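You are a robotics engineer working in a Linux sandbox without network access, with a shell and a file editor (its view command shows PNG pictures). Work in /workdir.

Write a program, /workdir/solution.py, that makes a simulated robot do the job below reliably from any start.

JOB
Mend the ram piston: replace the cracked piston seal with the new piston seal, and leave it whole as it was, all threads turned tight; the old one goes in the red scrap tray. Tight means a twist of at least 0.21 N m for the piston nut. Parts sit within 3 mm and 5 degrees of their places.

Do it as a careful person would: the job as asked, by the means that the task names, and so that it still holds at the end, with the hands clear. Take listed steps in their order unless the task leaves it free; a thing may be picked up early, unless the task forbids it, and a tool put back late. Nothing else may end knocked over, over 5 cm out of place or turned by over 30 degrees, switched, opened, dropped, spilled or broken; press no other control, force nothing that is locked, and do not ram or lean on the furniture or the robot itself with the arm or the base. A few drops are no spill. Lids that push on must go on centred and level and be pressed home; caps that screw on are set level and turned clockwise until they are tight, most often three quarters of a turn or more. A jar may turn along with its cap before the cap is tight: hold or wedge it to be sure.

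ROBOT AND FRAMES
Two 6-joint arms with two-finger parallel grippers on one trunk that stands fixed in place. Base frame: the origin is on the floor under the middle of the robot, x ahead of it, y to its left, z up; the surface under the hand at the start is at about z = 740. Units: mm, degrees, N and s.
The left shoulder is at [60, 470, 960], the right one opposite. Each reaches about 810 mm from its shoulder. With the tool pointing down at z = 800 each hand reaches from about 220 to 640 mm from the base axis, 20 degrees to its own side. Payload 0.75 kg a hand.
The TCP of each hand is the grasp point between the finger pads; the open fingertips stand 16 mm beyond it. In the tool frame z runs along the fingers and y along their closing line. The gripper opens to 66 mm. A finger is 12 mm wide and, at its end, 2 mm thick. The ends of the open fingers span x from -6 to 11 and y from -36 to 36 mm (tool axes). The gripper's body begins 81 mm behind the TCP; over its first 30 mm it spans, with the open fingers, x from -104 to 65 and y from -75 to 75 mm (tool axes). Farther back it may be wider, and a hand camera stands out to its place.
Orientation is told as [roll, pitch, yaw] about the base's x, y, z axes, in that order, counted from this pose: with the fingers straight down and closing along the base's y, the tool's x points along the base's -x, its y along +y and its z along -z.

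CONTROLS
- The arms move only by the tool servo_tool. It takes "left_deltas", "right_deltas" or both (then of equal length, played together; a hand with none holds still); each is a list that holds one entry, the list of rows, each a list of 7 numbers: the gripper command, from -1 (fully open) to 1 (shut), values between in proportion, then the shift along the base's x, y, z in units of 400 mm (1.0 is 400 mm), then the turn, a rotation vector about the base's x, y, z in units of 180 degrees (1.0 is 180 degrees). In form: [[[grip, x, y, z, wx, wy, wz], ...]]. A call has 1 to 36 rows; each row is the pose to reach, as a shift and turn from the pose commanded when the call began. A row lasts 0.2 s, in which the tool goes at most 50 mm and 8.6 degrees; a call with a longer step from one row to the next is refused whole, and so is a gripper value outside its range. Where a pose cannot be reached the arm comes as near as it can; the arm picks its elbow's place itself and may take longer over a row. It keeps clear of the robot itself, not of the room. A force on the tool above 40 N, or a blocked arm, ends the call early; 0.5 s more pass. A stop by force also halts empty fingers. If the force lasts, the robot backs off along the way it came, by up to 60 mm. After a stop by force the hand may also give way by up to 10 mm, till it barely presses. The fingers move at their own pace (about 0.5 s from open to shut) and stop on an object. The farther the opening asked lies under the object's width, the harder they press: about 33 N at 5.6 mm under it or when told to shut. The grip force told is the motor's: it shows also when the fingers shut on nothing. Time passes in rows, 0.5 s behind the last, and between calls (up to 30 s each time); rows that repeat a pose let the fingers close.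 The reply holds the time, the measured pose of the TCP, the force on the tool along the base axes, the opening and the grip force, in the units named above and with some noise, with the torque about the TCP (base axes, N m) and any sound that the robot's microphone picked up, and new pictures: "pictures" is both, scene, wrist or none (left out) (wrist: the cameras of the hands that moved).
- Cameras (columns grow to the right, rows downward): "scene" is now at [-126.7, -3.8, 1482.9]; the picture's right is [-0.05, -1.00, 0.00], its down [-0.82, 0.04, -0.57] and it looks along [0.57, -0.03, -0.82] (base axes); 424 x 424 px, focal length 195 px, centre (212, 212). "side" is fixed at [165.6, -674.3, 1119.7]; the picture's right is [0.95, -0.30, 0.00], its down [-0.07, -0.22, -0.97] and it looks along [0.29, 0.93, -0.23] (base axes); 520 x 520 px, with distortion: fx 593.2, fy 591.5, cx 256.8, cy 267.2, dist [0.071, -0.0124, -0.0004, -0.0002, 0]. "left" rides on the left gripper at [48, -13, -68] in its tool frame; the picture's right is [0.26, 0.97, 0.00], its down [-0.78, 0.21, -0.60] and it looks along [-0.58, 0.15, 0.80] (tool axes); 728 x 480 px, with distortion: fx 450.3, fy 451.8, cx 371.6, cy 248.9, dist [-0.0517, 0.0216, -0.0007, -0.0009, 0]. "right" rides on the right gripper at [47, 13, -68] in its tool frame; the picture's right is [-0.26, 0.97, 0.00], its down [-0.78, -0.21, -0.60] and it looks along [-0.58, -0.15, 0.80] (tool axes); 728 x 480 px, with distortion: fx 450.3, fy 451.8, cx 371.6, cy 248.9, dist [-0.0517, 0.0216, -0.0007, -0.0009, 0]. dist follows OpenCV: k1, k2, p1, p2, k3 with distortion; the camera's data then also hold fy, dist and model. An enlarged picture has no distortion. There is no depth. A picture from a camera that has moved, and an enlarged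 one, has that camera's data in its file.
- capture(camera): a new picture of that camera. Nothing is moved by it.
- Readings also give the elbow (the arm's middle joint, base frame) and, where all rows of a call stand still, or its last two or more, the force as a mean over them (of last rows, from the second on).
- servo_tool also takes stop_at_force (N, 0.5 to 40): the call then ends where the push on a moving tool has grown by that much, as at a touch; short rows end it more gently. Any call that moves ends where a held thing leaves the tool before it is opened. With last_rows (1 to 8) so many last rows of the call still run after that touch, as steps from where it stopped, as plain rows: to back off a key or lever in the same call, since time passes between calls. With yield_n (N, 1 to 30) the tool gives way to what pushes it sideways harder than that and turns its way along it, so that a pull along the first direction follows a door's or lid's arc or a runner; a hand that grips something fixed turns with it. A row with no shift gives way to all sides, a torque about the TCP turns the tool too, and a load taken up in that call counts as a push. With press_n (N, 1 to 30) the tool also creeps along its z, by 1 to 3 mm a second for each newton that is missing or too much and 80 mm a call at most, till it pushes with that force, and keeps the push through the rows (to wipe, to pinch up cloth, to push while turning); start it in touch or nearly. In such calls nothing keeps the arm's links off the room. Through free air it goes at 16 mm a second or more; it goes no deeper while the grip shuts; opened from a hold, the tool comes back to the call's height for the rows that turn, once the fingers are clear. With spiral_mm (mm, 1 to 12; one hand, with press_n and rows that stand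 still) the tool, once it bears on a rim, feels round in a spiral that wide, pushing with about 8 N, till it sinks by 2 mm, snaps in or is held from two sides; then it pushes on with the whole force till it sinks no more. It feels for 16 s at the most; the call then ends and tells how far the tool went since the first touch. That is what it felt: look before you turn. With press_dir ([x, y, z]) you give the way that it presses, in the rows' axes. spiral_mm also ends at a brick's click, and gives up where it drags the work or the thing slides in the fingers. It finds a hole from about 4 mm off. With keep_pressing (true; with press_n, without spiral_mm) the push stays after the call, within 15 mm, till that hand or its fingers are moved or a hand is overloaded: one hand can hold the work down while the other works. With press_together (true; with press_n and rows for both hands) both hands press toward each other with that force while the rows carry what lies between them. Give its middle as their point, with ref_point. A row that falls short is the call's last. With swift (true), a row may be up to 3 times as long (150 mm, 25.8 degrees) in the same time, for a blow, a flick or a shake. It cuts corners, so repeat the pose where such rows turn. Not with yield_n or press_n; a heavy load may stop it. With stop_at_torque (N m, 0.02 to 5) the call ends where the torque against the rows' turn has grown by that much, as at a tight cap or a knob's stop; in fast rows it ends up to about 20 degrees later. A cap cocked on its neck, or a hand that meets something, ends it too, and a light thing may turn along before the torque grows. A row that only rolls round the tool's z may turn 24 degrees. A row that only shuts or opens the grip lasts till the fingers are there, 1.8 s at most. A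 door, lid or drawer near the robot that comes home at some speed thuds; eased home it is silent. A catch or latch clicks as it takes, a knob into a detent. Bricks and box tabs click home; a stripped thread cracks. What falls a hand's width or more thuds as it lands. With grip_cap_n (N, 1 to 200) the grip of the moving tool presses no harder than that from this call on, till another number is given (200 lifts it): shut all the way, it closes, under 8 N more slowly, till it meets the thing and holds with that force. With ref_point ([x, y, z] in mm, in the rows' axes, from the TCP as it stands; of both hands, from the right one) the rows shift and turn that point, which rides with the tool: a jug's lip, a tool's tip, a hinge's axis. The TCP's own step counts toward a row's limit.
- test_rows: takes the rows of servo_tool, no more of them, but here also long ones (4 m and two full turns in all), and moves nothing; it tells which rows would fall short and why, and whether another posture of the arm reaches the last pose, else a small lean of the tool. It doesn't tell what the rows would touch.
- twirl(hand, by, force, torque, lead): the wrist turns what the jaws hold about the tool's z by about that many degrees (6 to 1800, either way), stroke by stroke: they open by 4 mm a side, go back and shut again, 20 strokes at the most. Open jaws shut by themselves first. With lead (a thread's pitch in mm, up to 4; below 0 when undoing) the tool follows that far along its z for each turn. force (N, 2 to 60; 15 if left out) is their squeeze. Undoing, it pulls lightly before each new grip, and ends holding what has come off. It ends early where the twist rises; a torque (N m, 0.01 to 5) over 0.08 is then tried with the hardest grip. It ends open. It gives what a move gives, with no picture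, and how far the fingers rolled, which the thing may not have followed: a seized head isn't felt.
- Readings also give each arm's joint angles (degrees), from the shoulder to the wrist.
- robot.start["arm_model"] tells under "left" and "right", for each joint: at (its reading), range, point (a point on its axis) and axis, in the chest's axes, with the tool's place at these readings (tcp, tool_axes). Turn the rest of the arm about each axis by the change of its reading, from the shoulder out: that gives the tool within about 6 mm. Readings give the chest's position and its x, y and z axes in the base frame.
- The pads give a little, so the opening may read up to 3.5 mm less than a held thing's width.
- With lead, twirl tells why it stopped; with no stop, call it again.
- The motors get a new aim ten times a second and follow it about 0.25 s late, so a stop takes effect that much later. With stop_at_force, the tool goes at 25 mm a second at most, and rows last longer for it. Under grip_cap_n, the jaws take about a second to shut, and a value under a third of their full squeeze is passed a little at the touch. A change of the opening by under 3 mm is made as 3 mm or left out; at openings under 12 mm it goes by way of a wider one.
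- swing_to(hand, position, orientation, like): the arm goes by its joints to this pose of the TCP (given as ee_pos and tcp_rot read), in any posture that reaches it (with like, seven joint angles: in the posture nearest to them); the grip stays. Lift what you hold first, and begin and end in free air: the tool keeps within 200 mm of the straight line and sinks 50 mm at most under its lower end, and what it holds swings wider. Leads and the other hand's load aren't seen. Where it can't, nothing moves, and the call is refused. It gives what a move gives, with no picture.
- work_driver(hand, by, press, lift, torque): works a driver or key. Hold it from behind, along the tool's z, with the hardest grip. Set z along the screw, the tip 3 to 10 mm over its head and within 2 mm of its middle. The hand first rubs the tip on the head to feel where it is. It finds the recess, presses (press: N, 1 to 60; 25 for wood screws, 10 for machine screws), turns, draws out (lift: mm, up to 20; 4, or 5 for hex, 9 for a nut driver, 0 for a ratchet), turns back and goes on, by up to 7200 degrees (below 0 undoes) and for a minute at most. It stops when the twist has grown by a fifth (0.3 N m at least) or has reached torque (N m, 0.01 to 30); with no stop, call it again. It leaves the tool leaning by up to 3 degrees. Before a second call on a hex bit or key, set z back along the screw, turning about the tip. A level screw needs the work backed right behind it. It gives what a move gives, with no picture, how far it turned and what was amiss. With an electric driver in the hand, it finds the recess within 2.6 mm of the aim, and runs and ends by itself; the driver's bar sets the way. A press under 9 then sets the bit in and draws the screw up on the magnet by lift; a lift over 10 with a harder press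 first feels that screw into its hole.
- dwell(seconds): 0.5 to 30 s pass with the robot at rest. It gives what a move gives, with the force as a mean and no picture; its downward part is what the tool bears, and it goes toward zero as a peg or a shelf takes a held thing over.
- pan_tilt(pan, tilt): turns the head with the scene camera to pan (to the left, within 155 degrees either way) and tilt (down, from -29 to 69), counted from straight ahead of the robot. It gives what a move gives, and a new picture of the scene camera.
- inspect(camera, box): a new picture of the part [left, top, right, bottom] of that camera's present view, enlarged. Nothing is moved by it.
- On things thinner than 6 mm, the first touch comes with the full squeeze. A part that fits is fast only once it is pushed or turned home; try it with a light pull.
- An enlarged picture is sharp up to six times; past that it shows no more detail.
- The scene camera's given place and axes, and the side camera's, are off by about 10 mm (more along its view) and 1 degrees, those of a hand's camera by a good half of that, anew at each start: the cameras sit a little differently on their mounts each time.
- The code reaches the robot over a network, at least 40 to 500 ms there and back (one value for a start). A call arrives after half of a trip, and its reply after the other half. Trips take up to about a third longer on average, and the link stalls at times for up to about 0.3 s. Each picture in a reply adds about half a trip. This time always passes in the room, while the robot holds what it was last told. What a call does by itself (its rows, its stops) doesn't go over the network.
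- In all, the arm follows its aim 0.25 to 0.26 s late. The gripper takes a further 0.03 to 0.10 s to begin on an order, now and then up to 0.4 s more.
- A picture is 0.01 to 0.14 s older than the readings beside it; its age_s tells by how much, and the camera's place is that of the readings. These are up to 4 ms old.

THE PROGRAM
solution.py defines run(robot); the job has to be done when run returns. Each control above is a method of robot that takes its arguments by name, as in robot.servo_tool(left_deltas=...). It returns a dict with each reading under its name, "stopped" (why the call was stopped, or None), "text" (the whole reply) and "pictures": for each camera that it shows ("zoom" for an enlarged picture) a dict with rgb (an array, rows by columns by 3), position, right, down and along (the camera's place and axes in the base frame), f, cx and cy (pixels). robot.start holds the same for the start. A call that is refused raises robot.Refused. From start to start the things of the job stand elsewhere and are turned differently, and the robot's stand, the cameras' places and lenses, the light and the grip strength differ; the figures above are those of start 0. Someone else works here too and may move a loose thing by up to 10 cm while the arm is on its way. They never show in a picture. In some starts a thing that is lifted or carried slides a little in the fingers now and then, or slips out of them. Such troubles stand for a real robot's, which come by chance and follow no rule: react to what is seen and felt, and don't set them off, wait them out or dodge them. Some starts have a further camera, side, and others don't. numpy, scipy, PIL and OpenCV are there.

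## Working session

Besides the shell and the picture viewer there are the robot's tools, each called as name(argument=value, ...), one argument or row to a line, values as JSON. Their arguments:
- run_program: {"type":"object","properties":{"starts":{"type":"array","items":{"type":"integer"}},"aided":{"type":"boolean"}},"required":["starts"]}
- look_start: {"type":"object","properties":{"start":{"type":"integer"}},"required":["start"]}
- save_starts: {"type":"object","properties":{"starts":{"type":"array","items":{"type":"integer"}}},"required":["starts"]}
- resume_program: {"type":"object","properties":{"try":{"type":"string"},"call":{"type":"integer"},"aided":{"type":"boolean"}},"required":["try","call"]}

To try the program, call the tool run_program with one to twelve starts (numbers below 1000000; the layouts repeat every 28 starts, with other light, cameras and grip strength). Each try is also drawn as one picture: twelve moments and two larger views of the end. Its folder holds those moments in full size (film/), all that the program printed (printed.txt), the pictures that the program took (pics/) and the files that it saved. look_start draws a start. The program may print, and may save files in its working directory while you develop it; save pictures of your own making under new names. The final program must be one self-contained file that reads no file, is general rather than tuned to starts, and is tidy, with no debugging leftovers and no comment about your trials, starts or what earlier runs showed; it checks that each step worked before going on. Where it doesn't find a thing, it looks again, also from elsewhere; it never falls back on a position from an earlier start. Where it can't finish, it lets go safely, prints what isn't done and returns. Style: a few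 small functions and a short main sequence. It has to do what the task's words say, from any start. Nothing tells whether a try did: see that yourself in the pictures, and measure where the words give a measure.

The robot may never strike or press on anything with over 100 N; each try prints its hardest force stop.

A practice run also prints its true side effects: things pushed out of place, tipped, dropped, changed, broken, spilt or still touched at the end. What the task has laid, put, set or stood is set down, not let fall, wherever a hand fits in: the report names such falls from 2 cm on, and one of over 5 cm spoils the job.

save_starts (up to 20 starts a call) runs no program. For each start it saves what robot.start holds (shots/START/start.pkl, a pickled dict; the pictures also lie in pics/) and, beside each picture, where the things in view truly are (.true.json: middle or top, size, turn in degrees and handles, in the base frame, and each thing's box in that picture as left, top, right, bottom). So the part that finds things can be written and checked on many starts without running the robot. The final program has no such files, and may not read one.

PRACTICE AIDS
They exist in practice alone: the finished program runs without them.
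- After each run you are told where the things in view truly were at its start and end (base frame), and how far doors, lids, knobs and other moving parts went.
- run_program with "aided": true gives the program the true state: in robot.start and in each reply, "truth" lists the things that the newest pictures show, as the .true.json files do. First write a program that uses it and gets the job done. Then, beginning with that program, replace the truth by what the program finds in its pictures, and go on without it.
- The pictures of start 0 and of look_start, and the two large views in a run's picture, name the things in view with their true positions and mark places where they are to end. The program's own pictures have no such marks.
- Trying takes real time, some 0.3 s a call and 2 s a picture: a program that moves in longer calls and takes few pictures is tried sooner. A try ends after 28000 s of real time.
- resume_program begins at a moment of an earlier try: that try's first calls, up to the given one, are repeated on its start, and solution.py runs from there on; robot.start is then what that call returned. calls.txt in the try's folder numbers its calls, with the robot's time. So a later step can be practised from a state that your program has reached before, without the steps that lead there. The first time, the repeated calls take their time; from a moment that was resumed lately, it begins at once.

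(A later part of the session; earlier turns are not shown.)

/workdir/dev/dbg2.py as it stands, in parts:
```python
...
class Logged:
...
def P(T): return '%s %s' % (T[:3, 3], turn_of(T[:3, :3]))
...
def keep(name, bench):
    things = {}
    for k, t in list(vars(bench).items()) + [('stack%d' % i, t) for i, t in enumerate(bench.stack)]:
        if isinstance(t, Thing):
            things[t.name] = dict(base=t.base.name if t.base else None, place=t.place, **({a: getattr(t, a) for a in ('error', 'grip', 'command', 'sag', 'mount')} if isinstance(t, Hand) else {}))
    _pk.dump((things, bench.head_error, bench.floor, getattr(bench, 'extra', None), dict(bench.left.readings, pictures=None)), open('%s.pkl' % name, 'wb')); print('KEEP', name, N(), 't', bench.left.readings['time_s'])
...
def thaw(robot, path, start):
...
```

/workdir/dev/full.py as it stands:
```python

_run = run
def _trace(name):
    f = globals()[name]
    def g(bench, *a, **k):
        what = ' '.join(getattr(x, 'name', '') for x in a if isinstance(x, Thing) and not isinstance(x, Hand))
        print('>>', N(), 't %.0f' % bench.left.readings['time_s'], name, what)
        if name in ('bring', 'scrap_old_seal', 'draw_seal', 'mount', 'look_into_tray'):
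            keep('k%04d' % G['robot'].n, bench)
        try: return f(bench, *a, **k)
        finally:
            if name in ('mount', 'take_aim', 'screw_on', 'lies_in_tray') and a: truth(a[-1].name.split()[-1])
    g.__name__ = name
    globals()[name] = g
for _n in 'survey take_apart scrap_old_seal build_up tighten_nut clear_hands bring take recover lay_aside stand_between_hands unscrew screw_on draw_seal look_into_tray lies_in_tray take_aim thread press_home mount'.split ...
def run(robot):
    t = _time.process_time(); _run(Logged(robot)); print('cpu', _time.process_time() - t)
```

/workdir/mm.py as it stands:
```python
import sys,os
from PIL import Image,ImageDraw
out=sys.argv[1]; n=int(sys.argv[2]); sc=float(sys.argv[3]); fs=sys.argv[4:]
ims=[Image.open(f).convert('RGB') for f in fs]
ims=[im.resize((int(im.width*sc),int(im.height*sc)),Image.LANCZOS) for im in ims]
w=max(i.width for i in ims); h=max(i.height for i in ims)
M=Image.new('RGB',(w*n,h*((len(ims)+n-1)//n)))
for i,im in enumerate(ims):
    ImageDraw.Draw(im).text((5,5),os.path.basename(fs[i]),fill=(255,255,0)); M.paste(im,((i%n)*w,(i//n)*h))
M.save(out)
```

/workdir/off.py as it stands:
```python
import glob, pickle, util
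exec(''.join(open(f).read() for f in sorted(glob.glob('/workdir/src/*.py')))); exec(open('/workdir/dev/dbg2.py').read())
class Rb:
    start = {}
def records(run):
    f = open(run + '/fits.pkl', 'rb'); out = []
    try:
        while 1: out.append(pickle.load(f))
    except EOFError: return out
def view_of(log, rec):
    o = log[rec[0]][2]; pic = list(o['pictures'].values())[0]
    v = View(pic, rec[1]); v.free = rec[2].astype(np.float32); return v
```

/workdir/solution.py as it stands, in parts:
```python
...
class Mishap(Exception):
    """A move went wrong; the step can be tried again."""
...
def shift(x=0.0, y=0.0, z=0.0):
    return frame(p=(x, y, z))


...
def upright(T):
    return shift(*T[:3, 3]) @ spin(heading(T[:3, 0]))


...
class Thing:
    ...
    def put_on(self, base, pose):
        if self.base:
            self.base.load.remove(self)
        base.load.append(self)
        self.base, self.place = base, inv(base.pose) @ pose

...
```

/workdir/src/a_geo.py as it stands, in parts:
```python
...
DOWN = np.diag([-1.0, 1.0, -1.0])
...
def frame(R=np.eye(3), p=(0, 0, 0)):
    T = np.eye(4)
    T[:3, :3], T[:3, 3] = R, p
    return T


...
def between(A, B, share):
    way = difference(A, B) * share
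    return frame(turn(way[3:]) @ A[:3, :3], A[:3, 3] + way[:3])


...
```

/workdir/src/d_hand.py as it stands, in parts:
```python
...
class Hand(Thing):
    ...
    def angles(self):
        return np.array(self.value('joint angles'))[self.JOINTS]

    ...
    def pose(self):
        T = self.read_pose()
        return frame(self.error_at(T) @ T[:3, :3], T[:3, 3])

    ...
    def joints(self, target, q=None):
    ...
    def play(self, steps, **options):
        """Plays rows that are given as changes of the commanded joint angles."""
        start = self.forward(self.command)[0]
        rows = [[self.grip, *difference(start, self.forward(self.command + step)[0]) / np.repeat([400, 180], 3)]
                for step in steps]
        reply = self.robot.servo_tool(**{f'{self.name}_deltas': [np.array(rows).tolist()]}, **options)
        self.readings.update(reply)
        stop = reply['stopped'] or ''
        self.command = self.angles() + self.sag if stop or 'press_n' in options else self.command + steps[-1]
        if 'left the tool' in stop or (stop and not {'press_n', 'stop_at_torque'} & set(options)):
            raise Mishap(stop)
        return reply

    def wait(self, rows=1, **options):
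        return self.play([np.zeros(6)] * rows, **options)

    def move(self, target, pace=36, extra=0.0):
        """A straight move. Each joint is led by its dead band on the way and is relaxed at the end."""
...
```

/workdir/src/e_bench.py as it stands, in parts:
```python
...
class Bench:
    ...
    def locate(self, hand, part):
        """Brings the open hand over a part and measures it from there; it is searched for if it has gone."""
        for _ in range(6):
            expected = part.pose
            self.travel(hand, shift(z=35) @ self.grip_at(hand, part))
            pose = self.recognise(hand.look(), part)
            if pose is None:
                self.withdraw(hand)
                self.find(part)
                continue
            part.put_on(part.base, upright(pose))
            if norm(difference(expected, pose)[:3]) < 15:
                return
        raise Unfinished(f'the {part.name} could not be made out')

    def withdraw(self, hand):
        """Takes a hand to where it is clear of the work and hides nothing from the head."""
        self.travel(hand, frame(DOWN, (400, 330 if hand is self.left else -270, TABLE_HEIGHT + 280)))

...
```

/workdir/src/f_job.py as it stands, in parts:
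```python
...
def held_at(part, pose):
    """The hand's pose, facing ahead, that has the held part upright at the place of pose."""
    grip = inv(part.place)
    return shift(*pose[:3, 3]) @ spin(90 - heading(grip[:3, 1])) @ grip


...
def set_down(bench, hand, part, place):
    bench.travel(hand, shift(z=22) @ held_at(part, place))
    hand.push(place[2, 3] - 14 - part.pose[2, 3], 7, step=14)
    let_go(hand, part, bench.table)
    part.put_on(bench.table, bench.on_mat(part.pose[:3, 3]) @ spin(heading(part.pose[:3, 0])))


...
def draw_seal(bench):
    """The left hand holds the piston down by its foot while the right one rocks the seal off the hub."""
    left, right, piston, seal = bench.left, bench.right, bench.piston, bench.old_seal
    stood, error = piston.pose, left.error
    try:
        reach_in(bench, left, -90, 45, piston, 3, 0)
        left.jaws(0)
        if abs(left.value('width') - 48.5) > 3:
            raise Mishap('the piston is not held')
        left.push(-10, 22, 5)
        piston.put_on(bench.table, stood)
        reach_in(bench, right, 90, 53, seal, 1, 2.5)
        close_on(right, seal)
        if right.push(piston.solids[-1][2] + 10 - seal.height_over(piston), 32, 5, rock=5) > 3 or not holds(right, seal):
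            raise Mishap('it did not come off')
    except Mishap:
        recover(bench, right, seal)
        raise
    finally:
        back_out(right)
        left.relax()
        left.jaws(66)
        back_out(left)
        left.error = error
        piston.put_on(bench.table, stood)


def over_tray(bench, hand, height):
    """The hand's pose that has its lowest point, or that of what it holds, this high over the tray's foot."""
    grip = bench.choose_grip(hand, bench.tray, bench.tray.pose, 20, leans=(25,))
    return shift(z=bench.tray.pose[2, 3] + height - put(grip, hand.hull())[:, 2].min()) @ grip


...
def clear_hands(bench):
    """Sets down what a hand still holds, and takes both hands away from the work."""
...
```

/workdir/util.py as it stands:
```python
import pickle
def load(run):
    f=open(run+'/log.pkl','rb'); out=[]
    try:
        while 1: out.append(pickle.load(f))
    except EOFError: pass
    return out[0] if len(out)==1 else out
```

```bash
cd /workdir && cut -c1-190 runs/024_start0/printed.txt | head -230
```

```text
>> #0 t 0 survey 
    #2 r settle(1) miss [ 2.   0.8  3.2  0.2 -0.4 -0. ] [ 398.  -270.8 1016.8] [-0.2  0.4  0. ] F [1.9, 1.2, 0.0] Tz -0.1 w 66.0
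    #3 r jaws(1) 46.0 [ 397.4 -270.7 1017.2] [-0.2  0.6  0.2] F [-2.1, -1.0, -1.8] Tz -0.09 w 46.0
    #5 r jaws(1) 66.0 [ 397.7 -270.6 1017.5] [-0.1  0.5  0.2] F [-0.6, 0.4, -0.5] Tz 0.04 w 66.0
    #6 r find_mount(4) -> 1.0 [ 397.7 -270.5 1017.5] [-0.1  0.5  0.2] F [0.0, -0.5, -0.2] Tz 0.01 w 66.0
    #8 search [448. 196. 740.] 0.44
    #10 l settle(2) miss [-0.1  0.8  0.2  0.1 -0.2 -0.1] [368.1 195.2 999.8] [-0.1  0.2  0.1] F [-1.4, 1.5, -1.3] Tz -0.04 w 66.0
    #11 l jaws(1) 46.0 [ 368.1  195.1 1000. ] [-0.1  0.1  0.1] F [-0.9, 0.4, -0.8] Tz -0.03 w 46.0
    #13 l jaws(1) 66.0 [ 368.5  194.7 1000.3] [-0.2 -0.   0.1] F [1.3, -0.1, -0.1] Tz -0.04 w 66.0
    #14 l find_mount(4) -> 1.0 [ 368.4  194.7 1000.4] [-0.2 -0.  -0. ] F [1.6, -0.3, 0.1] Tz -0.04 w 66.0
    #15 search [452. 186. 740.] 0.80
    #15 fit ram on table q 0.81 [447.3 188.1 736.2] [ 0.6  2.7 -0.7] moved [-0.7 -7.9 -3.8] tilt 2.8
    #16 l settle(1) miss [ 1.1 -0.6 -0.8 -0.4  0.2 -0.4] [408.5 185.8 981.1] [ 0.4 -0.2  0.4] F [-3.9, 4.0, -1.5] Tz 0.03 w 66.0
    #17 fit ram on table q 0.79 [459.7 185.2 740.8] [-0.1  0.1 -0.9] moved [ 0.1 -0.1  0.5] tilt 0.1
    #18 l settle(1) miss [-0.2  0.3  3.5  0.2 -0.4  0.3] [430.2 185.2 962.4] [-0.2  0.4 -0.3] F [-0.6, 0.0, -0.6] Tz 0.09 w 66.0
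    #19 fit ram on table q 0.79 [460.  185.  740.6] [-0.1  0.2 -0.9] moved [-0.  -0.5 -0.2] tilt 0.2
    #21 l settle(2) miss [ 0.1 -0.7  1.1 -0.1 -0.3 -0.2] [460.5 185.9 954.6] [0.1 0.3 0.2] F [0.7, -0.2, -0.9] Tz 0.01 w 66.0
    #22 fit ram on table q 0.76 [460.5 185.6 740.8] [-0.  -0.  -1.3] moved [-0.2  0.3  0.1] tilt 0.0
    #23 search [ 472.  -112.   740.8] 0.69
    #24 search [540.  344.  740.8] 0.76
>> #24 t 31 take_apart 
>> #24 t 31 bring piston nut
KEEP k0024 #24 t 31.4
>> #24 t 31 take piston nut
    #26 fit piston nut on ram q 0.88 [460.5 186.1 902.7] [-0.5  2.5 -0.5] moved [ 0.2  0.4 -0.6] tilt 2.5
>> #26 t 35 unscrew piston nut
    #27 l jaws(1) 50.0 [461.8 185.1 957.6] [-0.  -0.  -1.6] F [-2.9, 1.7, -0.5] Tz 0.03 w 50.0
    #29 l roll(2) -178.9 [462.2 184.6 958.1] [ -0.1   0.2 180. ] F [1.5, -1.7, -0.1] Tz 0.06 w 50.0
    #31 l settle(2) miss [ 0.2 -0.9  0.6 -0.1 -0.   0.3] [460.2 186.6 921.6] [  0.1  -0.2 179.2] F [-2.5, 2.0, -0.1] Tz 0.0 w 50.0
    #32 l jaws(1) 0.0 [460.  185.5 921.5] [ -0.1   0.1 179.2] F [2.7, -1.3, 2.6] Tz -0.04 w 29.0
    #34 l roll(2) 311.3 [460.3 186.5 922.6] [  0.   -0.3 129.9] F [0.7, -1.6, 2.4] Tz -0.13 w 29.0
    #35 l push(1) 10.0 -> 9.8 [460.1 186.4 922.8] [  0.2  -0.2 130.4] F [-1.7, 0.6, -8.1] Tz -0.03 w 29.0
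    #37 l jaws(1) 50.0 [460.2 186.6 922.8] [  0.2  -0.2 130.4] F [-1.5, 1.9, -1.1] Tz 0.03 w 50.0
    #39 l roll(2) -299.7 [460.8 185.8 924.1] [  -0.1   -0.  -168.5] F [-0.4, -0.8, 0.4] Tz 0.06 w 50.0
    #40 l jaws(1) 0.0 [460.9 185.7 924.1] [  -0.    -0.1 -169. ] F [2.1, -1.0, 0.4] Tz -0.05 w 29.0
    #42 l roll(2) 299.8 [461.  185.7 925. ] [  0.   -0.3 129.8] F [-2.1, 1.2, 1.3] Tz -0.11 w 29.0
    #45 l push(3) 10.0 -> 9.8 [460.9 185.7 925.2] [  0.1  -0.3 130.5] F [-3.0, 1.5, -8.8] Tz 0.04 w 29.0
    #47 l jaws(1) 50.0 [461.4 185.6 925.1] [ -0.   -0.4 130.2] F [1.5, -0.8, 0.4] Tz 0.04 w 50.0
    #49 l roll(2) -300.1 [461.3 185.7 925. ] [   0.1    0.4 -169.5] F [1.0, -1.1, 1.5] Tz 0.07 w 50.0
    #50 l jaws(1) 0.0 [461.5 185.8 924.9] [   0.2    0.4 -170. ] F [-2.9, 2.1, -0.1] Tz 0.08 w 29.0
    #52 l roll(2) 300.6 [461.4 185.3 925.9] [  0.   -0.3 129.6] F [2.6, -1.4, 4.4] Tz -0.08 w 29.0
    #53 l push(1) 10.0 -> 9.9 [461.2 185.4 926. ] [  0.   -0.2 130.4] F [2.5, -2.3, -5.5] Tz -0.12 w 29.0
    #55 l jaws(1) 50.0 [460.8 185.4 926. ] [  0.3  -0.1 129.9] F [-2.8, 2.3, -0.4] Tz 0.03 w 50.0
    #57 l roll(2) -299.5 [460.7 184.5 925.9] [  -0.2   -0.1 -169.4] F [-0.2, 0.0, 0.9] Tz 0.01 w 50.0
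    #61 l settle(4) miss [-0.3  0.3  0.1  0.   0.2 -0.1] [460.7 185.4 925.8] [   0.3   -0.1 -169.5] F [3.5, -3.0, -0.2] Tz 0.03 w 50.0
    #62 l jaws(1) 0.0 [460.7 185.5 925.8] [   0.1   -0.1 -169.4] F [0.0, -0.6, 1.2] Tz -0.01 w 29.0
    #64 l roll(2) 300.0 [460.7 186.2 926.8] [ -0.1  -0.3 130. ] F [2.8, -1.6, 1.0] Tz -0.1 w 29.0
    #65 l push(1) 10.0 -> 9.8 [460.5 186.1 927. ] [  0.1  -0.4 130.3] F [-3.0, 2.4, -10.5] Tz 0.01 w 29.0
    #67 l jaws(1) 50.0 [459.4 187.  927.2] [  0.5  -0.5 130.3] F [-2.6, 2.7, -1.7] Tz 0.0 w 50.0
    #69 l roll(2) -300.2 [460.8 186.  927.5] [   0.2    0.4 -169.3] F [3.2, -2.3, -0.1] Tz 0.03 w 50.0
    #70 l jaws(1) 0.0 [460.9 185.7 927.5] [   0.2    0.3 -169.9] F [1.5, -0.8, 0.4] Tz -0.01 w 29.0
    #72 l roll(2) 300.4 [460.5 186.  928.3] [  0.   -0.3 129.8] F [3.5, -1.7, 0.9] Tz -0.06 w 29.0
    #75 l push(3) 10.0 -> 0.0 [460.2 186.3 938.3] [  0.   -0.2 130.3] F [4.0, -2.8, -0.7] Tz 0.01 w 29.0
    #76 l push(1) 6.0 -> -1.5 [459.5 187.1 945.8] [  0.5  -0.3 130.4] F [-3.6, 2.9, -3.7] Tz 0.0 w 29.0
>> #76 t 130 lay_aside piston nut
    #81 l settle(2) miss [ 2.3 -0.2  1.7 -0.1 -0.4  0. ] [357.2 260.3 781.1] [-0.   0.6 -0. ] F [0.8, -0.8, -2.4] Tz 0.03 w 29.0
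    #89 l push(8) -34.3 -> 13.2 [357.4 261.  760. ] [ 0.2  0.6 -0.1] F [-1.5, 0.6, 5.2] Tz 0.05 w 29.0
    #91 l jaws(1) 66.0 [358.9 260.9 759.8] [ 0.1  0.3 -0.2] F [2.1, -1.9, -3.0] Tz 0.02 w 66.0
>> #91 t 157 bring thrust washer
KEEP k0091 #91 t 157.1
>> #91 t 157 take thrust washer
    #94 fit thrust washer on ram q 0.80 [460.8 185.9 895.1] [-0.4  1.6 -0.7] moved [ 0.5  0.2 -0.2] tilt 1.6
    #98 l settle(4) miss [ 0.7  0.4  0.2  0.  -0.1  0.2] [463.6 185.5 914.4] [-0.   0.1 -0.2] F [-3.1, 1.9, -0.6] Tz 0.09 w 66.0
    #99 l jaws(1) 0.0 [463.5 186.  914.5] [ 0.1  0.1 -0.2] F [-0.4, -0.4, -0.7] Tz 0.01 w 34.8
    #102 l push(3) 29.2 -> -0.6 [465.  184.9 944.3] [-0.1 -0.2 -0.5] F [3.8, -3.3, -0.8] Tz 0.06 w 34.8
>> #102 t 177 lay_aside thrust washer
    #106 l settle(1) miss [ 1.  -0.6 -0.7 -0.5 -0.4 -0.2] [461.7  60.7 782.9] [0.6 0.4 0.2] F [-2.1, 1.9, -0.7] Tz 0.04 w 34.8
    #115 l push(9) -36.7 -> 14.5 [462.1  61.  760.7] [0.5 0.4 0.1] F [-4.2, 4.3, 5.2] Tz -0.03 w 34.8
    #117 l jaws(1) 66.0 [462.4  60.7 760.7] [0.5 0.3 0.1] F [-3.5, 3.2, -0.5] Tz -0.02 w 65.8
>> #117 t 201 bring end plate
KEEP k0117 #117 t 200.6
>> #117 t 201 take end plate
    #120 l settle(1) miss [ 1.7 -1.7 -0.2 -0.1 -0.2 -0.2] [462.2 187.4 938. ] [0.1 0.2 0.2] F [-2.2, 2.5, -0.8] Tz 0.07 w 65.8
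    #121 fit end plate on ram q 0.90 [460.4 185.8 883.2] [ 1.7  0.5 -0.9] moved [ 0.1  0.1 -0. ] tilt 1.8
    #123 l settle(2) miss [ 0.6  0.7  1.3 -0.1 -0.1  0.3] [463.3 185.1 901.4] [ 0.1  0.1 -0.3] F [-3.3, 0.8, -0.4] Tz 0.01 w 65.8
    #124 l jaws(1) 0.0 [463.5 185.2 901.6] [ 0.1  0.1 -0.3] F [1.8, -0.3, 0.8] Tz -0.05 w 47.2
    #129 l push(5) 41.0 -> -1.4 [463.2 185.1 944. ] [ 0.   0.1 -0.6] F [-2.3, 2.2, -3.8] Tz -0.01 w 47.2
>> #129 t 222 lay_aside end plate
    #133 l settle(1) miss [ 0.4  0.  -0.4  0.2 -0.1  0.1] [462.7 319.4 781.5] [-0.1  0.1 -0.1] F [0.9, -0.5, -1.9] Tz 0.0 w 47.2
    #140 l push(7) -36.4 -> 13.1 [462.5 319.8 758.2] [ 0.2 -0.1 -0.3] F [-1.4, 0.0, 5.8] Tz 0.03 w 47.2
    #142 l jaws(1) 66.0 [462.6 320.3 758.2] [ 0.3 -0.2 -0.5] F [-1.7, 1.0, 0.2] Tz -0.05 w 66.0
>> #142 t 244 bring guide ring
KEEP k0142 #142 t 243.5
>> #142 t 244 take guide ring
    #145 l settle(1) miss [-1.9 -1.1  0.4  0.   0.1 -0.4] [465.8 186.8 927.4] [-0.  -0.1  0.4] F [-1.9, 0.5, 0.6] Tz -0.01 w 66.0
    #146 fit guide ring on ram q 0.80 [460.5 185.7 873.9] [ 0.1 -0.2 -1.2] moved [0.1 0.  0.7] tilt 0.2
    #151 l settle(5) miss [-0.3  0.8  0.9 -0.1  0.1  0. ] [464.3 184.9 892.5] [ 0.1 -0.1 -0. ] F [3.9, -2.7, -0.7] Tz -0.01 w 66.0
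    #152 l jaws(1) 0.0 [464.  185.2 892.8] [ 0.1 -0.  -0. ] F [-0.7, 0.7, -0.1] Tz -0.01 w 48.8
    #156 l push(4) 50.3 -> -2.3 [465.2 184.5 945.4] [-0.2 -0.3 -0.2] F [3.3, -2.8, 0.0] Tz 0.04 w 48.8
>> #156 t 269 lay_aside guide ring
    #159 l settle(1) miss [ 0.4 -0.2 -2.2 -0.1 -0.1 -0. ] [383.1 349.7 783.8] [0.1 0.  0. ] F [2.8, -0.8, -0.5] Tz -0.02 w 48.8
    #165 l push(6) -38.2 -> 14.0 [381.  351.1 759.6] [ 0.1 -0.1 -0.3] F [-4.2, 0.0, 11.6] Tz 0.09 w 48.2
    #167 l jaws(1) 66.0 [380.3 351.7 759.4] [ 0.3  0.2 -0.5] F [2.6, -0.9, -0.7] Tz 0.02 w 66.0
>> #167 t 288 bring back-up ring
KEEP k0167 #167 t 287.6
>> #167 t 288 take back-up ring
    #170 l settle(1) miss [-1.8  1.1  0.7  0.3  0.2 -0.3] [465.7 184.6 920.1] [-0.3 -0.2  0.3] F [2.0, -0.5, -0.6] Tz -0.02 w 66.0
    #171 fit back-up ring on ram q 0.92 [460.  185.3 868.3] [ 0.4 -1.3 -1.4] moved [-0.4 -0.4  2. ] tilt 1.4
    #176 l settle(5) miss [ 0.5  0.1 -1.3 -0.1 -0.3  0. ] [463.  185.2 889.1] [ 0.1  0.3 -0. ] F [-0.5, 0.4, 0.0] Tz 0.03 w 66.0
    #177 l jaws(1) 0.0 [463.5 184.9 888.8] [-0.1  0.1 -0. ] F [2.2, -2.2, -0.2] Tz 0.07 w 46.8
    #182 l push(5) 56.0 -> 0.3 [464.  185.5 944.5] [-0.   0.1  0.1] F [0.0, -0.1, -1.1] Tz 0.0 w 46.8
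>> #182 t 316 lay_aside back-up ring
    #187 l settle(2) miss [ 2.3 -1.4  0.9 -0.1 -0.2 -0.1] [291.2 221.  782.4] [-0.   0.2  0.1] F [-1.4, 0.9, -0.4] Tz 0.03 w 46.8
    #193 l push(6) -35.1 -> 15.2 [294.  219.5 762.5] [-0.1  0.2 -0.1] F [-0.7, 0.0, 9.5] Tz 0.07 w 46.8
    #195 l jaws(1) 66.0 [295.8 217.6 763.5] [-0.6  0.1 -0.3] F [-0.4, -0.1, 0.6] Tz 0.0 w 65.8
>> #195 t 337 scrap_old_seal 
KEEP k0195 #195 t 336.6
>> #196 t 338 bring piston body
KEEP k0196 #196 t 338.1
>> #196 t 338 take piston body
    #199 fit piston body on ram q 0.83 [459.9 185.6 825.6] [-0.1 -0.  -2.5] moved [-0.5 -0.1  0.3] tilt 0.1
    #201 l settle(2) miss [-0.3 -0.1 -0.2  0.1 -0.1  0.3] [463.7 185.7 885.8] [-0.1  0.1 -0.3] F [1.8, -1.1, 0.5] Tz -0.03 w 65.8
    #202 l jaws(1) 0.0 [463.7 185.7 885.8] [ 0.   0.1 -0.3] F [0.4, 0.1, 0.5] Tz -0.01 w 33.5
    #215 l push(13) 98.7 -> -2.0 [462.8 185.6 986.5] [-0.   0.1 -0.2] F [-3.8, 3.3, -6.2] Tz -0.03 w 33.5
>> #215 t 371 stand_between_hands piston body
    #219 l settle(2) miss [-0.5 -2.6  0.4 -0.5 -0.3 -0.5] [314.3  22.7 822.6] [0.5 0.4 0.5] F [-4.1, 6.8, -2.6] Tz 0.05 w 33.5
    #227 l push(8) -35.6 -> 14.7 [314.7  21.3 801.7] [0.2 0.2 0.3] F [-2.3, 4.9, 4.5] Tz -0.03 w 33.5
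    #229 l jaws(1) 66.0 [315.2  20.7 801.5] [0.  0.1 0.1] F [-0.3, 0.8, 0.4] Tz 0.0 w 65.5
>> #229 t 394 draw_seal 
KEEP k0229 #229 t 394.5
    #232 l settle(1) miss [ 1.2 -0.5  0.6 -0.3  0.   0.2] [310.1 109.9 788.7] [-35.  -34.9 -85.2] F [-0.6, -0.8, -0.5] Tz 0.08 w 65.5
    #233 search [309.3  20.6 755.8] 0.45
    #233 fit piston body on table q 0.71 [315.8   5.1 754.2] [-4.9 -1.5 -2.6] moved [  4.5 -15.5  13.5] tilt 5.1
    #235 l settle(2) miss [ 1.4 -0.6 -0.1 -0.1 -0.1  0.3] [313.4  47.9 776.4] [-35.3 -35.  -85.2] F [-2.1, 2.1, 0.0] Tz 0.0 w 65.5
    #236 search [314.8   8.5 748.3] 0.58
    #236 fit piston body on table q 0.82 [316.6   8.5 747.3] [ 0.2 -0.6 -3.4] moved [1.8 0.  2. ] tilt 0.7
    #236 fit cracked seal on piston body q 0.67 [316.3   8.  776.2] [ 0.6 -0.1 -3.3] moved [ 0.1 -0.5 -0.2] tilt 0.6
    #238 l settle(2) miss [-0.2  1.1  0.2 -0.   0.2 -0.1] [316.5  22.2 769.8] [-35.  -35.3 -84.9] F [0.2, 0.3, -0.8] Tz 0.03 w 65.5
    #239 search [327.3   8.4 746.3] 0.57
    #239 fit piston body on table q 0.72 [316.6   8.9 747.3] [ 0.4  0.  -4. ] moved [0.3 0.5 0. ] tilt 0.4
    #242 l settle(3) miss [ 0.8  0.3  0.3 -0.  -0.1  0.2] [315.8  17.3 767.7] [-35.3 -35.  -85. ] F [0.3, -0.7, -0.5] Tz 0.0 w 65.5
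    #243 l jaws(1) 0.0 [317.5  17.1 768.5] [-35.1 -35.4 -84.4] F [2.1, -1.7, 0.8] Tz -0.02 w 48.8
    #252 l push(9) -10.0 -> 8.3 [318.5  14.8 766.8] [-35.1 -35.6 -84.5] F [-0.9, 2.6, 24.8] Tz -0.2 w 48.8
    #254 r settle(1) miss [-1.  -0.6 -0.4 -0.   0.2 -0.1] [312.3 -67.  815.8] [ 41.2 -41.5  83.1] F [-2.1, -0.9, -1.3] Tz -0.03 w 66.0
    #255 search [287.3  20.6 725.8] 0.24
    #255 fit piston body on table q 0.69 [286.7  11.9 729.8] [-0.7 -0.7 -1.9] moved [-24.6  -8.7 -11. ] tilt 0.9
    #256 r settle(1) miss [ 1.1 -1.5  0.5 -0.1 -0.  -0. ] [284.6 -23.8 787.7] [ 41.5 -41.4  82.9] F [-2.2, -2.3, 0.3] Tz 0.02 w 66.0
    #257 search [288.7  12.9 734. ] 0.39
    #257 fit piston body on table q 0.61 [289.2  15.8 733. ] [ 0.  -0.4 -1.8] moved [3.5 2.9 2. ] tilt 0.4
    #257 fit cracked seal on piston body q 0.67 [289.1  25.6 762. ] [-2.6  1.3 -1.7] moved [0.2 9.9 0. ] tilt 2.9
    #259 r settle(2) miss [-1.3 -0.7  0.5 -0.  -0.   0.7] [290.1   2.3 781.2] [ 41.1 -41.6  82.2] F [2.3, 1.8, -2.6] Tz 0.01 w 66.0
    #260 search [291.8  15.8 734. ] 0.36
    #260 fit piston body on table q 0.62 [291.7  14.5 733.5] [-0.2 -0.7 -1.9] moved [ 2.8 -1.2  0.6] tilt 0.7
    #262 r settle(2) miss [ 0.8  0.  -0.3 -0.   0.3 -0.4] [290.3   6.5 780.5] [ 41.4 -41.5  83.4] F [0.4, -0.3, -1.1] Tz 0.05 w 66.0
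    #263 r jaws(1) 0.0 [290.8   6.5 780.6] [ 41.3 -41.5  83.2] F [-0.5, -1.4, 1.4] Tz 0.09 w 49.5
    #282 r push(19) 38.5 -> -12.5 [291.9  15.4 831.6] [ 43.8 -43.8  83.1] F [0.1, 0.8, -1.5] Tz 0.05 w 49.5
    #285 l jaws(1) 66.0 [320.4  14.2 767. ] [-34.9 -35.6 -83.5] F [1.1, -1.1, -1.1] Tz -0.05 w 65.8
>> #286 t 499 look_into_tray 
KEEP k0286 #286 t 498.8
Stopped: row 1 steps farther than a row can; nothing moved. Not done: scrap old seal, build up, tighten nut
>> #287 t 501 clear_hands 
>> #287 t 501 recover cracked seal
The right hand is not clear: row 1 steps farther than a row can; nothing moved
    #289 l settle(1) miss [-0.3 -0.1 -3.3  0.3  0.5 -0.1] [ 400.3  330.1 1023.3] [-0.3 -0.5  0.1] F [-0.9, -0.1, -1.2] Tz -0.05 w 65.8
cpu 8.632573614
```

View /workdir/runs/024_start0/film.png

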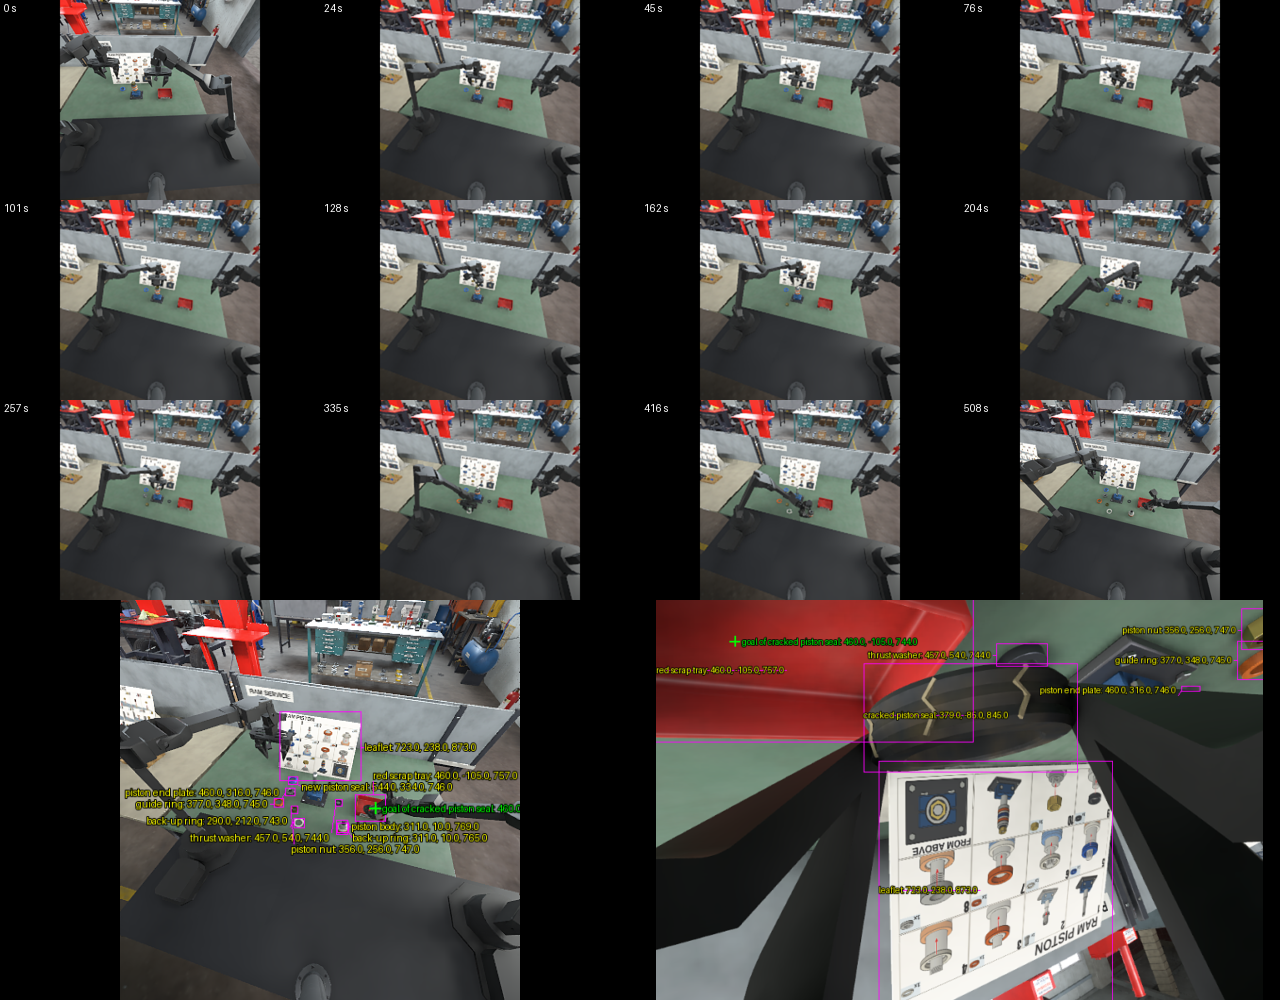

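```bash
cd /workdir && cat > an4.py <<'E'
exec(open('off.py').read())
log = util.load('runs/024_start0')
for i in (283, 286, 287):
    print(i, log[i][2]['right_joint angles'], log[i][2]['right_ee_pos'], log[i][2]['right_tcp_rot'], log[i][2]['stopped'])
print(np.array(log[287][1]['right_deltas'][0])*[1,400,400,400,180,180,180])
b = thaw(Rb, 'runs/024_start0/k0286.pkl', 0); h = b.right
print(h.limits, h.command, h.angles())
tg = over_tray(b, h, 80); print(P(tg @ frame(DOWN)))
q = h.angles()
for s in np.linspace(0,1,16):
    q = h.joints(between(h.pose, tg, s), q); print(q)
E
python3 an4.py
```

```text
283 [47.6, 20.8, 0.0, 121.8, 105.8, 34.8, -138.6] [294.5, -50.0, 869.2] [-4.8, -56.0, 94.9] None
286 [47.6, 20.8, 0.0, 122.0, 105.9, 34.9, -138.7] [294.3, -50.5, 868.9] [-4.7, -56.0, 94.8] None
287 [50.0, 19.5, 0.0, 117.5, 67.3, 4.3, -65.0] [365.4, -83.3, 853.7] [5.9, -41.2, 47.1] None
[[  1.    9.4  -3.6   2.3  -1.2   1.4  -5.4]
 [  1.   21.3  -6.1   2.8  -2.5   2.9 -10.9]
 [  1.   31.9 -10.    1.5  -4.    4.5 -16.4]
 [  1.   42.3 -13.9   0.   -5.5   6.2 -21.9]
 [  1.   52.6 -17.8  -1.5  -7.    7.9 -27.4]
 [  1.   61.5 -23.3 -13.2  -9.6  10.1 -32.9]
 [  1.   71.4 -27.3 -15.1 -11.3  11.8 -38.4]
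 [  1.   81.9 -32.6 -17.6 -13.3  13.3 -44.2]
 [  1.   92.4 -36.8 -19.1 -14.9  14.9 -49.8]
 [  1.  102.6 -40.5 -20.5 -16.4  16.5 -55.3]
 [  1.  114.8 -46.1 -22.  -17.9  18.2 -61.1]
 [  1.  124.9 -49.7 -23.5 -19.5  19.8 -66.6]
 [  1.  135.  -53.2 -24.9 -21.1  21.5 -72. ]
 [  1.  145.1 -56.7 -26.4 -22.6  23.1 -77.5]
 [  1.  155.3 -60.1 -27.8 -24.2  24.8 -82.9]
 [  1.  165.6 -63.5 -29.2 -25.7  26.4 -88.3]
 [  1.  165.6 -63.5 -29.2 -25.7  26.4 -88.3]
 [  1.  165.6 -63.5 -29.2 -25.7  26.4 -88.3]
 [  1.  164.7 -62.2 -24.7 -25.3  26.4 -88.1]]
[[-175.  175.]
 [-104.   70.]
 [   2.  178.]
 [-175.  175.]
 [-105.  126.]
 [-175.  175.]] [  47.7   21.8  121.7  108.7   35.3 -141.4] [  47.6   20.8  122.   105.9   34.9 -138.7]
[ 468.4 -112.   852.1] [  0. -25.   0.]
[  47.    21.4  121.8  105.6   36.7 -137.5]
[  47.2   20.6  122.1  108.2   32.4 -134.6]
[  47.5   19.9  122.1  110.3   27.9 -131.2]
[  47.9   19.4  121.6  111.8   23.2 -127.3]
[  48.4   19.1  120.8  112.1   18.3 -122.3]
[  48.8   19.1  119.6  110.1   13.2 -115.1]
[  49.2   19.3  117.9  101.4    8.3 -101.4]
[ 49.5  19.8 115.9  65.7   4.4 -60.7]
[ 49.7  20.5 113.4   1.    5.7   8.6]
[ 49.8  21.6 110.5 -19.3  10.7  33.4]
[ 49.8  22.9 107.2 -25.   16.3  43.5]
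[ 49.7  24.6 103.4 -26.8  22.2  49.4]
[ 49.4  26.5  99.2 -27.1  28.3  53.6]
[ 49.   28.8  94.6 -26.7  34.5  57. ]
[ 48.5  31.4  89.5 -26.   40.9  60. ]
[ 47.8  34.3  83.8 -25.1  47.4  62.6]
```

```bash
cd /workdir && python3 - <<'E'
import util
log = util.load('runs/024_start0')
o=log[287][2]
print(o['text'][:1500]); print([k for k in o])
E
```

```text
time_s: 501.2
left_ee_pos: [319.6, 82.8, 798.2]
left_tcp_rot: [-0.7, -48.5, -88.4]
left_ft_force: [2.0, 0.0, -1.2]
left_torque: [-0.04, 0.01, -0.06]
left_width: 65.8
left_finger_force: 0.0
left_joint angles: [42.7, 29.8, 0.0, 120.2, 101.8, 33.7, -138.6]
left_elbow: [208.0, 333.9, 1191.0]
right_ee_pos: [365.4, -83.3, 853.7]
right_tcp_rot: [5.9, -41.2, 47.1]
right_ft_force: [-2.5, -4.4, 0.8]
right_torque: [-0.01, 0.02, 0.05]
right_width: 49.5
right_finger_force: 33.0
right_joint angles: [50.0, 19.5, 0.0, 117.5, 67.3, 4.3, -65.0]
right_elbow: [159.9, -350.0, 1223.0]
right hand out of reach, approached as far as the arm can: row 8 (row 8: the arm can't take that pose from this posture; short by 8.0 mm and 5.0 degrees)
right joints allow a turn about the tool's z of: [240.0, -130.0]
chest position: [0.1, 0.0, 960.1]
chest axes: [[1.0, 0.0, 0.0], [0.0, 1.0, 0.0], [0.0, 0.0, 1.0]]
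head pan, tilt: [14.9, 52.0]
['stopped', 'text', 'time_s', 'left_ee_pos', 'left_tcp_rot', 'left_ft_force', 'left_torque', 'left_width', 'left_finger_force', 'left_joint angles', 'left_elbow', 'right_ee_pos', 'right_tcp_rot', 'right_ft_force', 'right_torque', 'right_width', 'right_finger_force', 'right_joint angles', 'right_elbow', 'right hand out of reach, approached as far as the arm can', "right joints allow a turn about the tool's z of", 'chest position', 'chest axes', 'head pan, tilt', 'truth', 'pictures']
```

```bash
cd /workdir && python3 - <<'E'
s=open('src/d_hand.py').read()
old=s[s.index("        stop = reply['stopped'] or ''"):s.index("    def wait(self")]
new='''        stop = reply['stopped'] or ('the pose is out of reach' if 'out of reach' in reply['text'] else '')
        self.command = self.angles() + self.sag if stop or 'press_n' in options else self.command + steps[-1]
        if 'left the tool' in stop or (stop and not {'press_n', 'stop_at_torque'} & set(options)):
            raise Mishap(stop)
        return reply

'''
s=s.replace(old,new); open('src/d_hand.py','w').write(s)
s=open('src/e_bench.py').read()
s=s.replace('''            part.put_on(part.base, upright(pose))
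''','''            if part.base is self.ram and part is not self.nut and abs(pose[2, 3] - self.floor - part.seat) < 2.5:
                pose[2, 3] = self.floor + part.seat
            part.put_on(part.base, upright(pose))
''').replace("pose[2, 3] - self.floor - part.seat","pose[2, 3] - self.ram.pose[2, 3] - part.seat").replace("pose[2, 3] = self.floor + part.seat","pose[2, 3] = self.ram.pose[2, 3] + part.seat")
open('src/e_bench.py','w').write(s)
s=open('src/f_job.py').read()
s=s.replace('''        left.error = error
        piston.put_on(bench.table, stood)
''','''        left.error = error
        piston.put_on(bench.table, stood)
        bench.withdraw(left)
        right.move(frame(DOWN, right.pose[:3, 3]))
''')
s=s.replace("shift(z=22) @ held_at(part, place)","shift(z=16) @ held_at(part, place)")
open('src/f_job.py','w').write(s)
E
cat > dev/res.py <<'E'

def run(robot):
    robot = Logged(robot); b = thaw(robot, PATH, START)
    try: REST(b)
    finally: keep('end', b); clear_hands(b)
E
cat > mk.sh <<'E'
#!/bin/bash
# usage: mk.sh run keepname start 'python body using b'
cat src/*.py dev/dbg2.py dev/full.py dev/res.py > solution.py
python3 - "$@" >> solution.py <<'P'
import sys
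print("PATH, START = '/workdir/runs/%s/%s.pkl', %s" % tuple(sys.argv[1:4]))
print('def REST(b):\n' + '\n'.join('    ' + l for l in sys.argv[4].split('\n')))
P
python3 -m py_compile solution.py && wc -l solution.py
E
chmod +x mk.sh; ./mk.sh 024_start0 k0286 0 'b.withdraw(b.left); b.right.move(frame(DOWN, b.right.pose[:3, 3]))
scrap_old_seal(b); build_up(b); tighten_nut(b)'
```

```text
1277 solution.py
```

resume_program(
  try="024_start0",
  call=286,
  aided=true,
)

```text
start 0: the program crashed; ended at 558 s after 31 calls; force stops 0; side effects: rp worn is still touched; picture: runs/025_start0/film.png
truly, at the start (base frame, mm): piston body middle [460.0, 180.0, 854.0], turned -90.0 degrees; guide ring middle [460.0, 180.0, 842.0], turned -90.0 degrees; back-up ring middle [460.0, 180.0, 850.0], turned -90.0 degrees; new piston seal middle [544.0, 334.0, 746.0], turned -79.0 degrees; back-up ring middle [460.0, 180.0, 869.0], turned -90.0 degrees; guide ring middle [460.0, 180.0, 878.0], turned -90.0 degrees; piston end plate middle [460.0, 180.0, 888.0], turned -90.0 degrees; thrust washer middle [460.0, 180.0, 898.0], turned -90.0 degrees; piston nut middle [460.0, 180.0, 909.0], turned -90.0 degrees; cracked piston seal middle [460.0, 180.0, 860.0], turned -90.0 degrees; scrap top [460.0, -105.0, 744.0], turned -90.0 degrees; red scrap tray middle [460.0, -105.0, 757.0], turned -90.0 degrees
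truly, at the end (base frame, mm): piston body middle [311.0, 10.0, 769.0], turned -89.0 degrees; guide ring middle [311.0, 10.0, 757.0], turned -90.0 degrees; back-up ring middle [311.0, 10.0, 765.0], turned -91.0 degrees; new piston seal middle [544.0, 334.0, 746.0], turned -79.0 degrees; back-up ring middle [290.0, 212.0, 743.0], turned -105.0 degrees; guide ring middle [377.0, 348.0, 745.0], turned -99.0 degrees; piston end plate middle [460.0, 316.0, 746.0], turned -91.0 degrees; thrust washer middle [457.0, 54.0, 744.0], turned -90.0 degrees; piston nut middle [356.0, 256.0, 747.0], turned -151.0 degrees; cracked piston seal middle [290.0, 122.0, 806.0], turned -170.0 degrees; scrap top [460.0, -105.0, 744.0], turned -90.0 degrees; red scrap tray middle [460.0, -105.0, 757.0], turned -90.0 degrees; leaflet middle [723.0, 238.0, 873.0], turned -89.0 degrees
] [ -0.2   0.1 152. ] moved [ 43.3 -17.2  -1.1] tilt 0.2
    #14 r settle(1) miss [-0.3  0.6 -3.8 -0.1  0.3  0.4] [ 400.3 -270.6 1023.8] [ 0.1 -0.3 -0.4] F [1.4, 1.0, 0.7] Tz -0.04 w 49.2
    #15 search [ 468.  -116.   740.8] 0.69
    #17 r settle(1) miss [ 0.3  0.7 -1.3  0.3 -0.2  0.1] [ 464.1 -116.7  853.4] [ -0.3 -24.8  -0.1] F [-3.1, -4.3, -0.2] Tz 0.0 w 49.2
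    #18 search [ 512.  -120.   740.8] 0.61
    #18 fit scrap tray on table q 0.29 [ 512.  -117.9  737.2] [ 0.1 -0.1 92.1] moved [44.  -1.9 -3.6] tilt 0.1
    #20 r settle(1) miss [-2.6 -0.7 -1.5 -0.3  0.4  0.1] [ 402.6 -269.3 1021.5] [ 0.3 -0.4 -0.1] F [4.1, 2.4, 2.0] Tz -0.09 w 49.2
    #21 search [ 472.  -116.   740.8] 0.69
    #23 r settle(1) miss [ 0.8  0.  -0.1 -0.1 -0.1  0.2] [ 467.6 -116.   852.2] [  0.1 -24.9  -0.2] F [-3.6, -3.6, -0.7] Tz 0.0 w 49.2
    #24 search [ 516.  -130.   740.8] 0.58
    #24 fit scrap tray on table q 0.09 [ 516.3 -129.3  740.3] [-0.3  0.3 46.8] moved [ 44.3 -13.3  -0.4] tilt 0.4
    #26 r settle(1) miss [-2.1 -2.  -2.8 -0.4  0.3  0. ] [ 402.1 -268.  1022.8] [ 0.4 -0.3 -0. ] F [3.0, 1.6, 0.8] Tz -0.05 w 49.2
    #27 search [ 468.  -116.   740.8] 0.69
KEEP end #27 t 550.5
>> #27 t 550 clear_hands 
>> #27 t 550 recover cracked seal
>> #28 t 552 lay_aside cracked seal
The right hand is not clear: the pose is out of reach
Traceback (most recent call last):
  File "solution.py", line 1272, in run
    try: REST(b)
         ~~~~^^^
  File "solution.py", line 1277, in REST
    scrap_old_seal(b); build_up(b); tighten_nut(b)
    ~~~~~~~~~~~~~~^^^
  File "solution.py", line 1261, in g
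    try: return f(bench, *a, **k)
                ~^^^^^^^^^^^^^^^^
  File "solution.py", line 1141, in scrap_old_seal
    persist(bench, bench.right, bench.old_seal, scrap)
    ~~~~~~~^^^^^^^^^^^^^^^^^^^^^^^^^^^^^^^^^^^^^^^^^^^
  File "solution.py", line 820, in persist
    return step(bench, hand, part)
  File "solution.py", line 1030, in scrap
    look_into_tray(bench, hand)
    ~~~~~~~~~~~~~~^^^^^^^^^^^^^
  File "solution.py", line 1261, in g
    try: return f(bench, *a, **k)
                ~^^^^^^^^^^^^^^^^
  File "solution.py", line 1013, in look_into_tray
    raise Unfinished('the scrap tray could not be made out')
<run_path>.Unfinished: the scrap tray could not be made out
```

```bash
cd /workdir; cut -c1-190 runs/025_start0/printed.txt | head -330
```

```text
    #2 l settle(1) miss [-1.4  0.7 -0.4  0.1  0.3  0.3] [ 401.4  329.3 1020.4] [-0.1 -0.3 -0.3] F [1.6, -1.2, -0.4] Tz -0.07 w 65.8
>> #3 t 510 scrap_old_seal 
KEEP k0003 #3 t 510.0
>> #3 t 510 look_into_tray 
KEEP k0003 #3 t 510.0
    #5 search [ 512.  -124.   740.8] 0.65
    #5 fit scrap tray on table q 0.17 [ 512.3 -123.6  740.7] [ 0.1  0.1 57.1] moved [ 40.3 -11.6  -0.1] tilt 0.1
    #7 r settle(1) miss [-1.3 -0.8 -1.9 -0.2  0.3  0. ] [ 401.3 -269.2 1021.9] [ 0.2 -0.3 -0. ] F [5.4, 2.6, 1.6] Tz -0.05 w 49.5
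    #9 search [ 476.  -116.   740.8] 0.69
    #11 r settle(1) miss [-0.3 -1.9  1.7 -0.   0.1 -0.7] [ 472.7 -114.1  850.4] [  0.2 -25.1   0.7] F [2.7, 2.5, -0.9] Tz -0.02 w 49.5
    #12 search [ 520.  -130.   740.8] 0.60
    #12 fit scrap tray on table q 0.07 [ 519.3 -133.2  739.6] [ -0.2   0.1 152. ] moved [ 43.3 -17.2  -1.1] tilt 0.2
    #14 r settle(1) miss [-0.3  0.6 -3.8 -0.1  0.3  0.4] [ 400.3 -270.6 1023.8] [ 0.1 -0.3 -0.4] F [1.4, 1.0, 0.7] Tz -0.04 w 49.2
    #15 search [ 468.  -116.   740.8] 0.69
    #17 r settle(1) miss [ 0.3  0.7 -1.3  0.3 -0.2  0.1] [ 464.1 -116.7  853.4] [ -0.3 -24.8  -0.1] F [-3.1, -4.3, -0.2] Tz 0.0 w 49.2
    #18 search [ 512.  -120.   740.8] 0.61
    #18 fit scrap tray on table q 0.29 [ 512.  -117.9  737.2] [ 0.1 -0.1 92.1] moved [44.  -1.9 -3.6] tilt 0.1
    #20 r settle(1) miss [-2.6 -0.7 -1.5 -0.3  0.4  0.1] [ 402.6 -269.3 1021.5] [ 0.3 -0.4 -0.1] F [4.1, 2.4, 2.0] Tz -0.09 w 49.2
    #21 search [ 472.  -116.   740.8] 0.69
    #23 r settle(1) miss [ 0.8  0.  -0.1 -0.1 -0.1  0.2] [ 467.6 -116.   852.2] [  0.1 -24.9  -0.2] F [-3.6, -3.6, -0.7] Tz 0.0 w 49.2
    #24 search [ 516.  -130.   740.8] 0.58
    #24 fit scrap tray on table q 0.09 [ 516.3 -129.3  740.3] [-0.3  0.3 46.8] moved [ 44.3 -13.3  -0.4] tilt 0.4
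    #26 r settle(1) miss [-2.1 -2.  -2.8 -0.4  0.3  0. ] [ 402.1 -268.  1022.8] [ 0.4 -0.3 -0. ] F [3.0, 1.6, 0.8] Tz -0.05 w 49.2
    #27 search [ 468.  -116.   740.8] 0.69
KEEP end #27 t 550.5
>> #27 t 550 clear_hands 
>> #27 t 550 recover cracked seal
>> #28 t 552 lay_aside cracked seal
The right hand is not clear: the pose is out of reach
Traceback (most recent call last):
  File "solution.py", line 1272, in run
    try: REST(b)
         ~~~~^^^
  File "solution.py", line 1277, in REST
    scrap_old_seal(b); build_up(b); tighten_nut(b)
    ~~~~~~~~~~~~~~^^^
  File "solution.py", line 1261, in g
    try: return f(bench, *a, **k)
                ~^^^^^^^^^^^^^^^^
  File "solution.py", line 1141, in scrap_old_seal
    persist(bench, bench.right, bench.old_seal, scrap)
    ~~~~~~~^^^^^^^^^^^^^^^^^^^^^^^^^^^^^^^^^^^^^^^^^^^
  File "solution.py", line 820, in persist
    return step(bench, hand, part)
  File "solution.py", line 1030, in scrap
    look_into_tray(bench, hand)
    ~~~~~~~~~~~~~~^^^^^^^^^^^^^
  File "solution.py", line 1261, in g
    try: return f(bench, *a, **k)
                ~^^^^^^^^^^^^^^^^
  File "solution.py", line 1013, in look_into_tray
    raise Unfinished('the scrap tray could not be made out')
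<run_path>.Unfinished: the scrap tray could not be made out
```

```bash
cd /workdir && ls runs/025_start0 runs/025_start0/pics; python3 mm.py pics/v25.png 2 1 runs/025_start0/ov005_scrap_tray.jpg runs/025_start0/ov018_scrap_tray.jpg runs/025_start0/pics/*_zoom.png
```

```text
runs/025_start0:
calls.txt
end.pkl
film
film.png
fits.pkl
k0003.pkl
log.pkl
ov005_scrap_tray.jpg
ov012_scrap_tray.jpg
ov018_scrap_tray.jpg
ov024_scrap_tray.jpg
pics
printed.txt
solution.py

runs/025_start0/pics:
337_right.json
337_right.png
341_scene.json
341_scene.png
342_zoom.json
342_zoom.png
345_right.json
345_right.png
348_zoom.json
348_zoom.png
351_right.json
351_right.png
354_zoom.json
354_zoom.png
357_right.json
357_right.png
361_zoom.json
361_zoom.png
363_zoom.json
363_zoom.png
```

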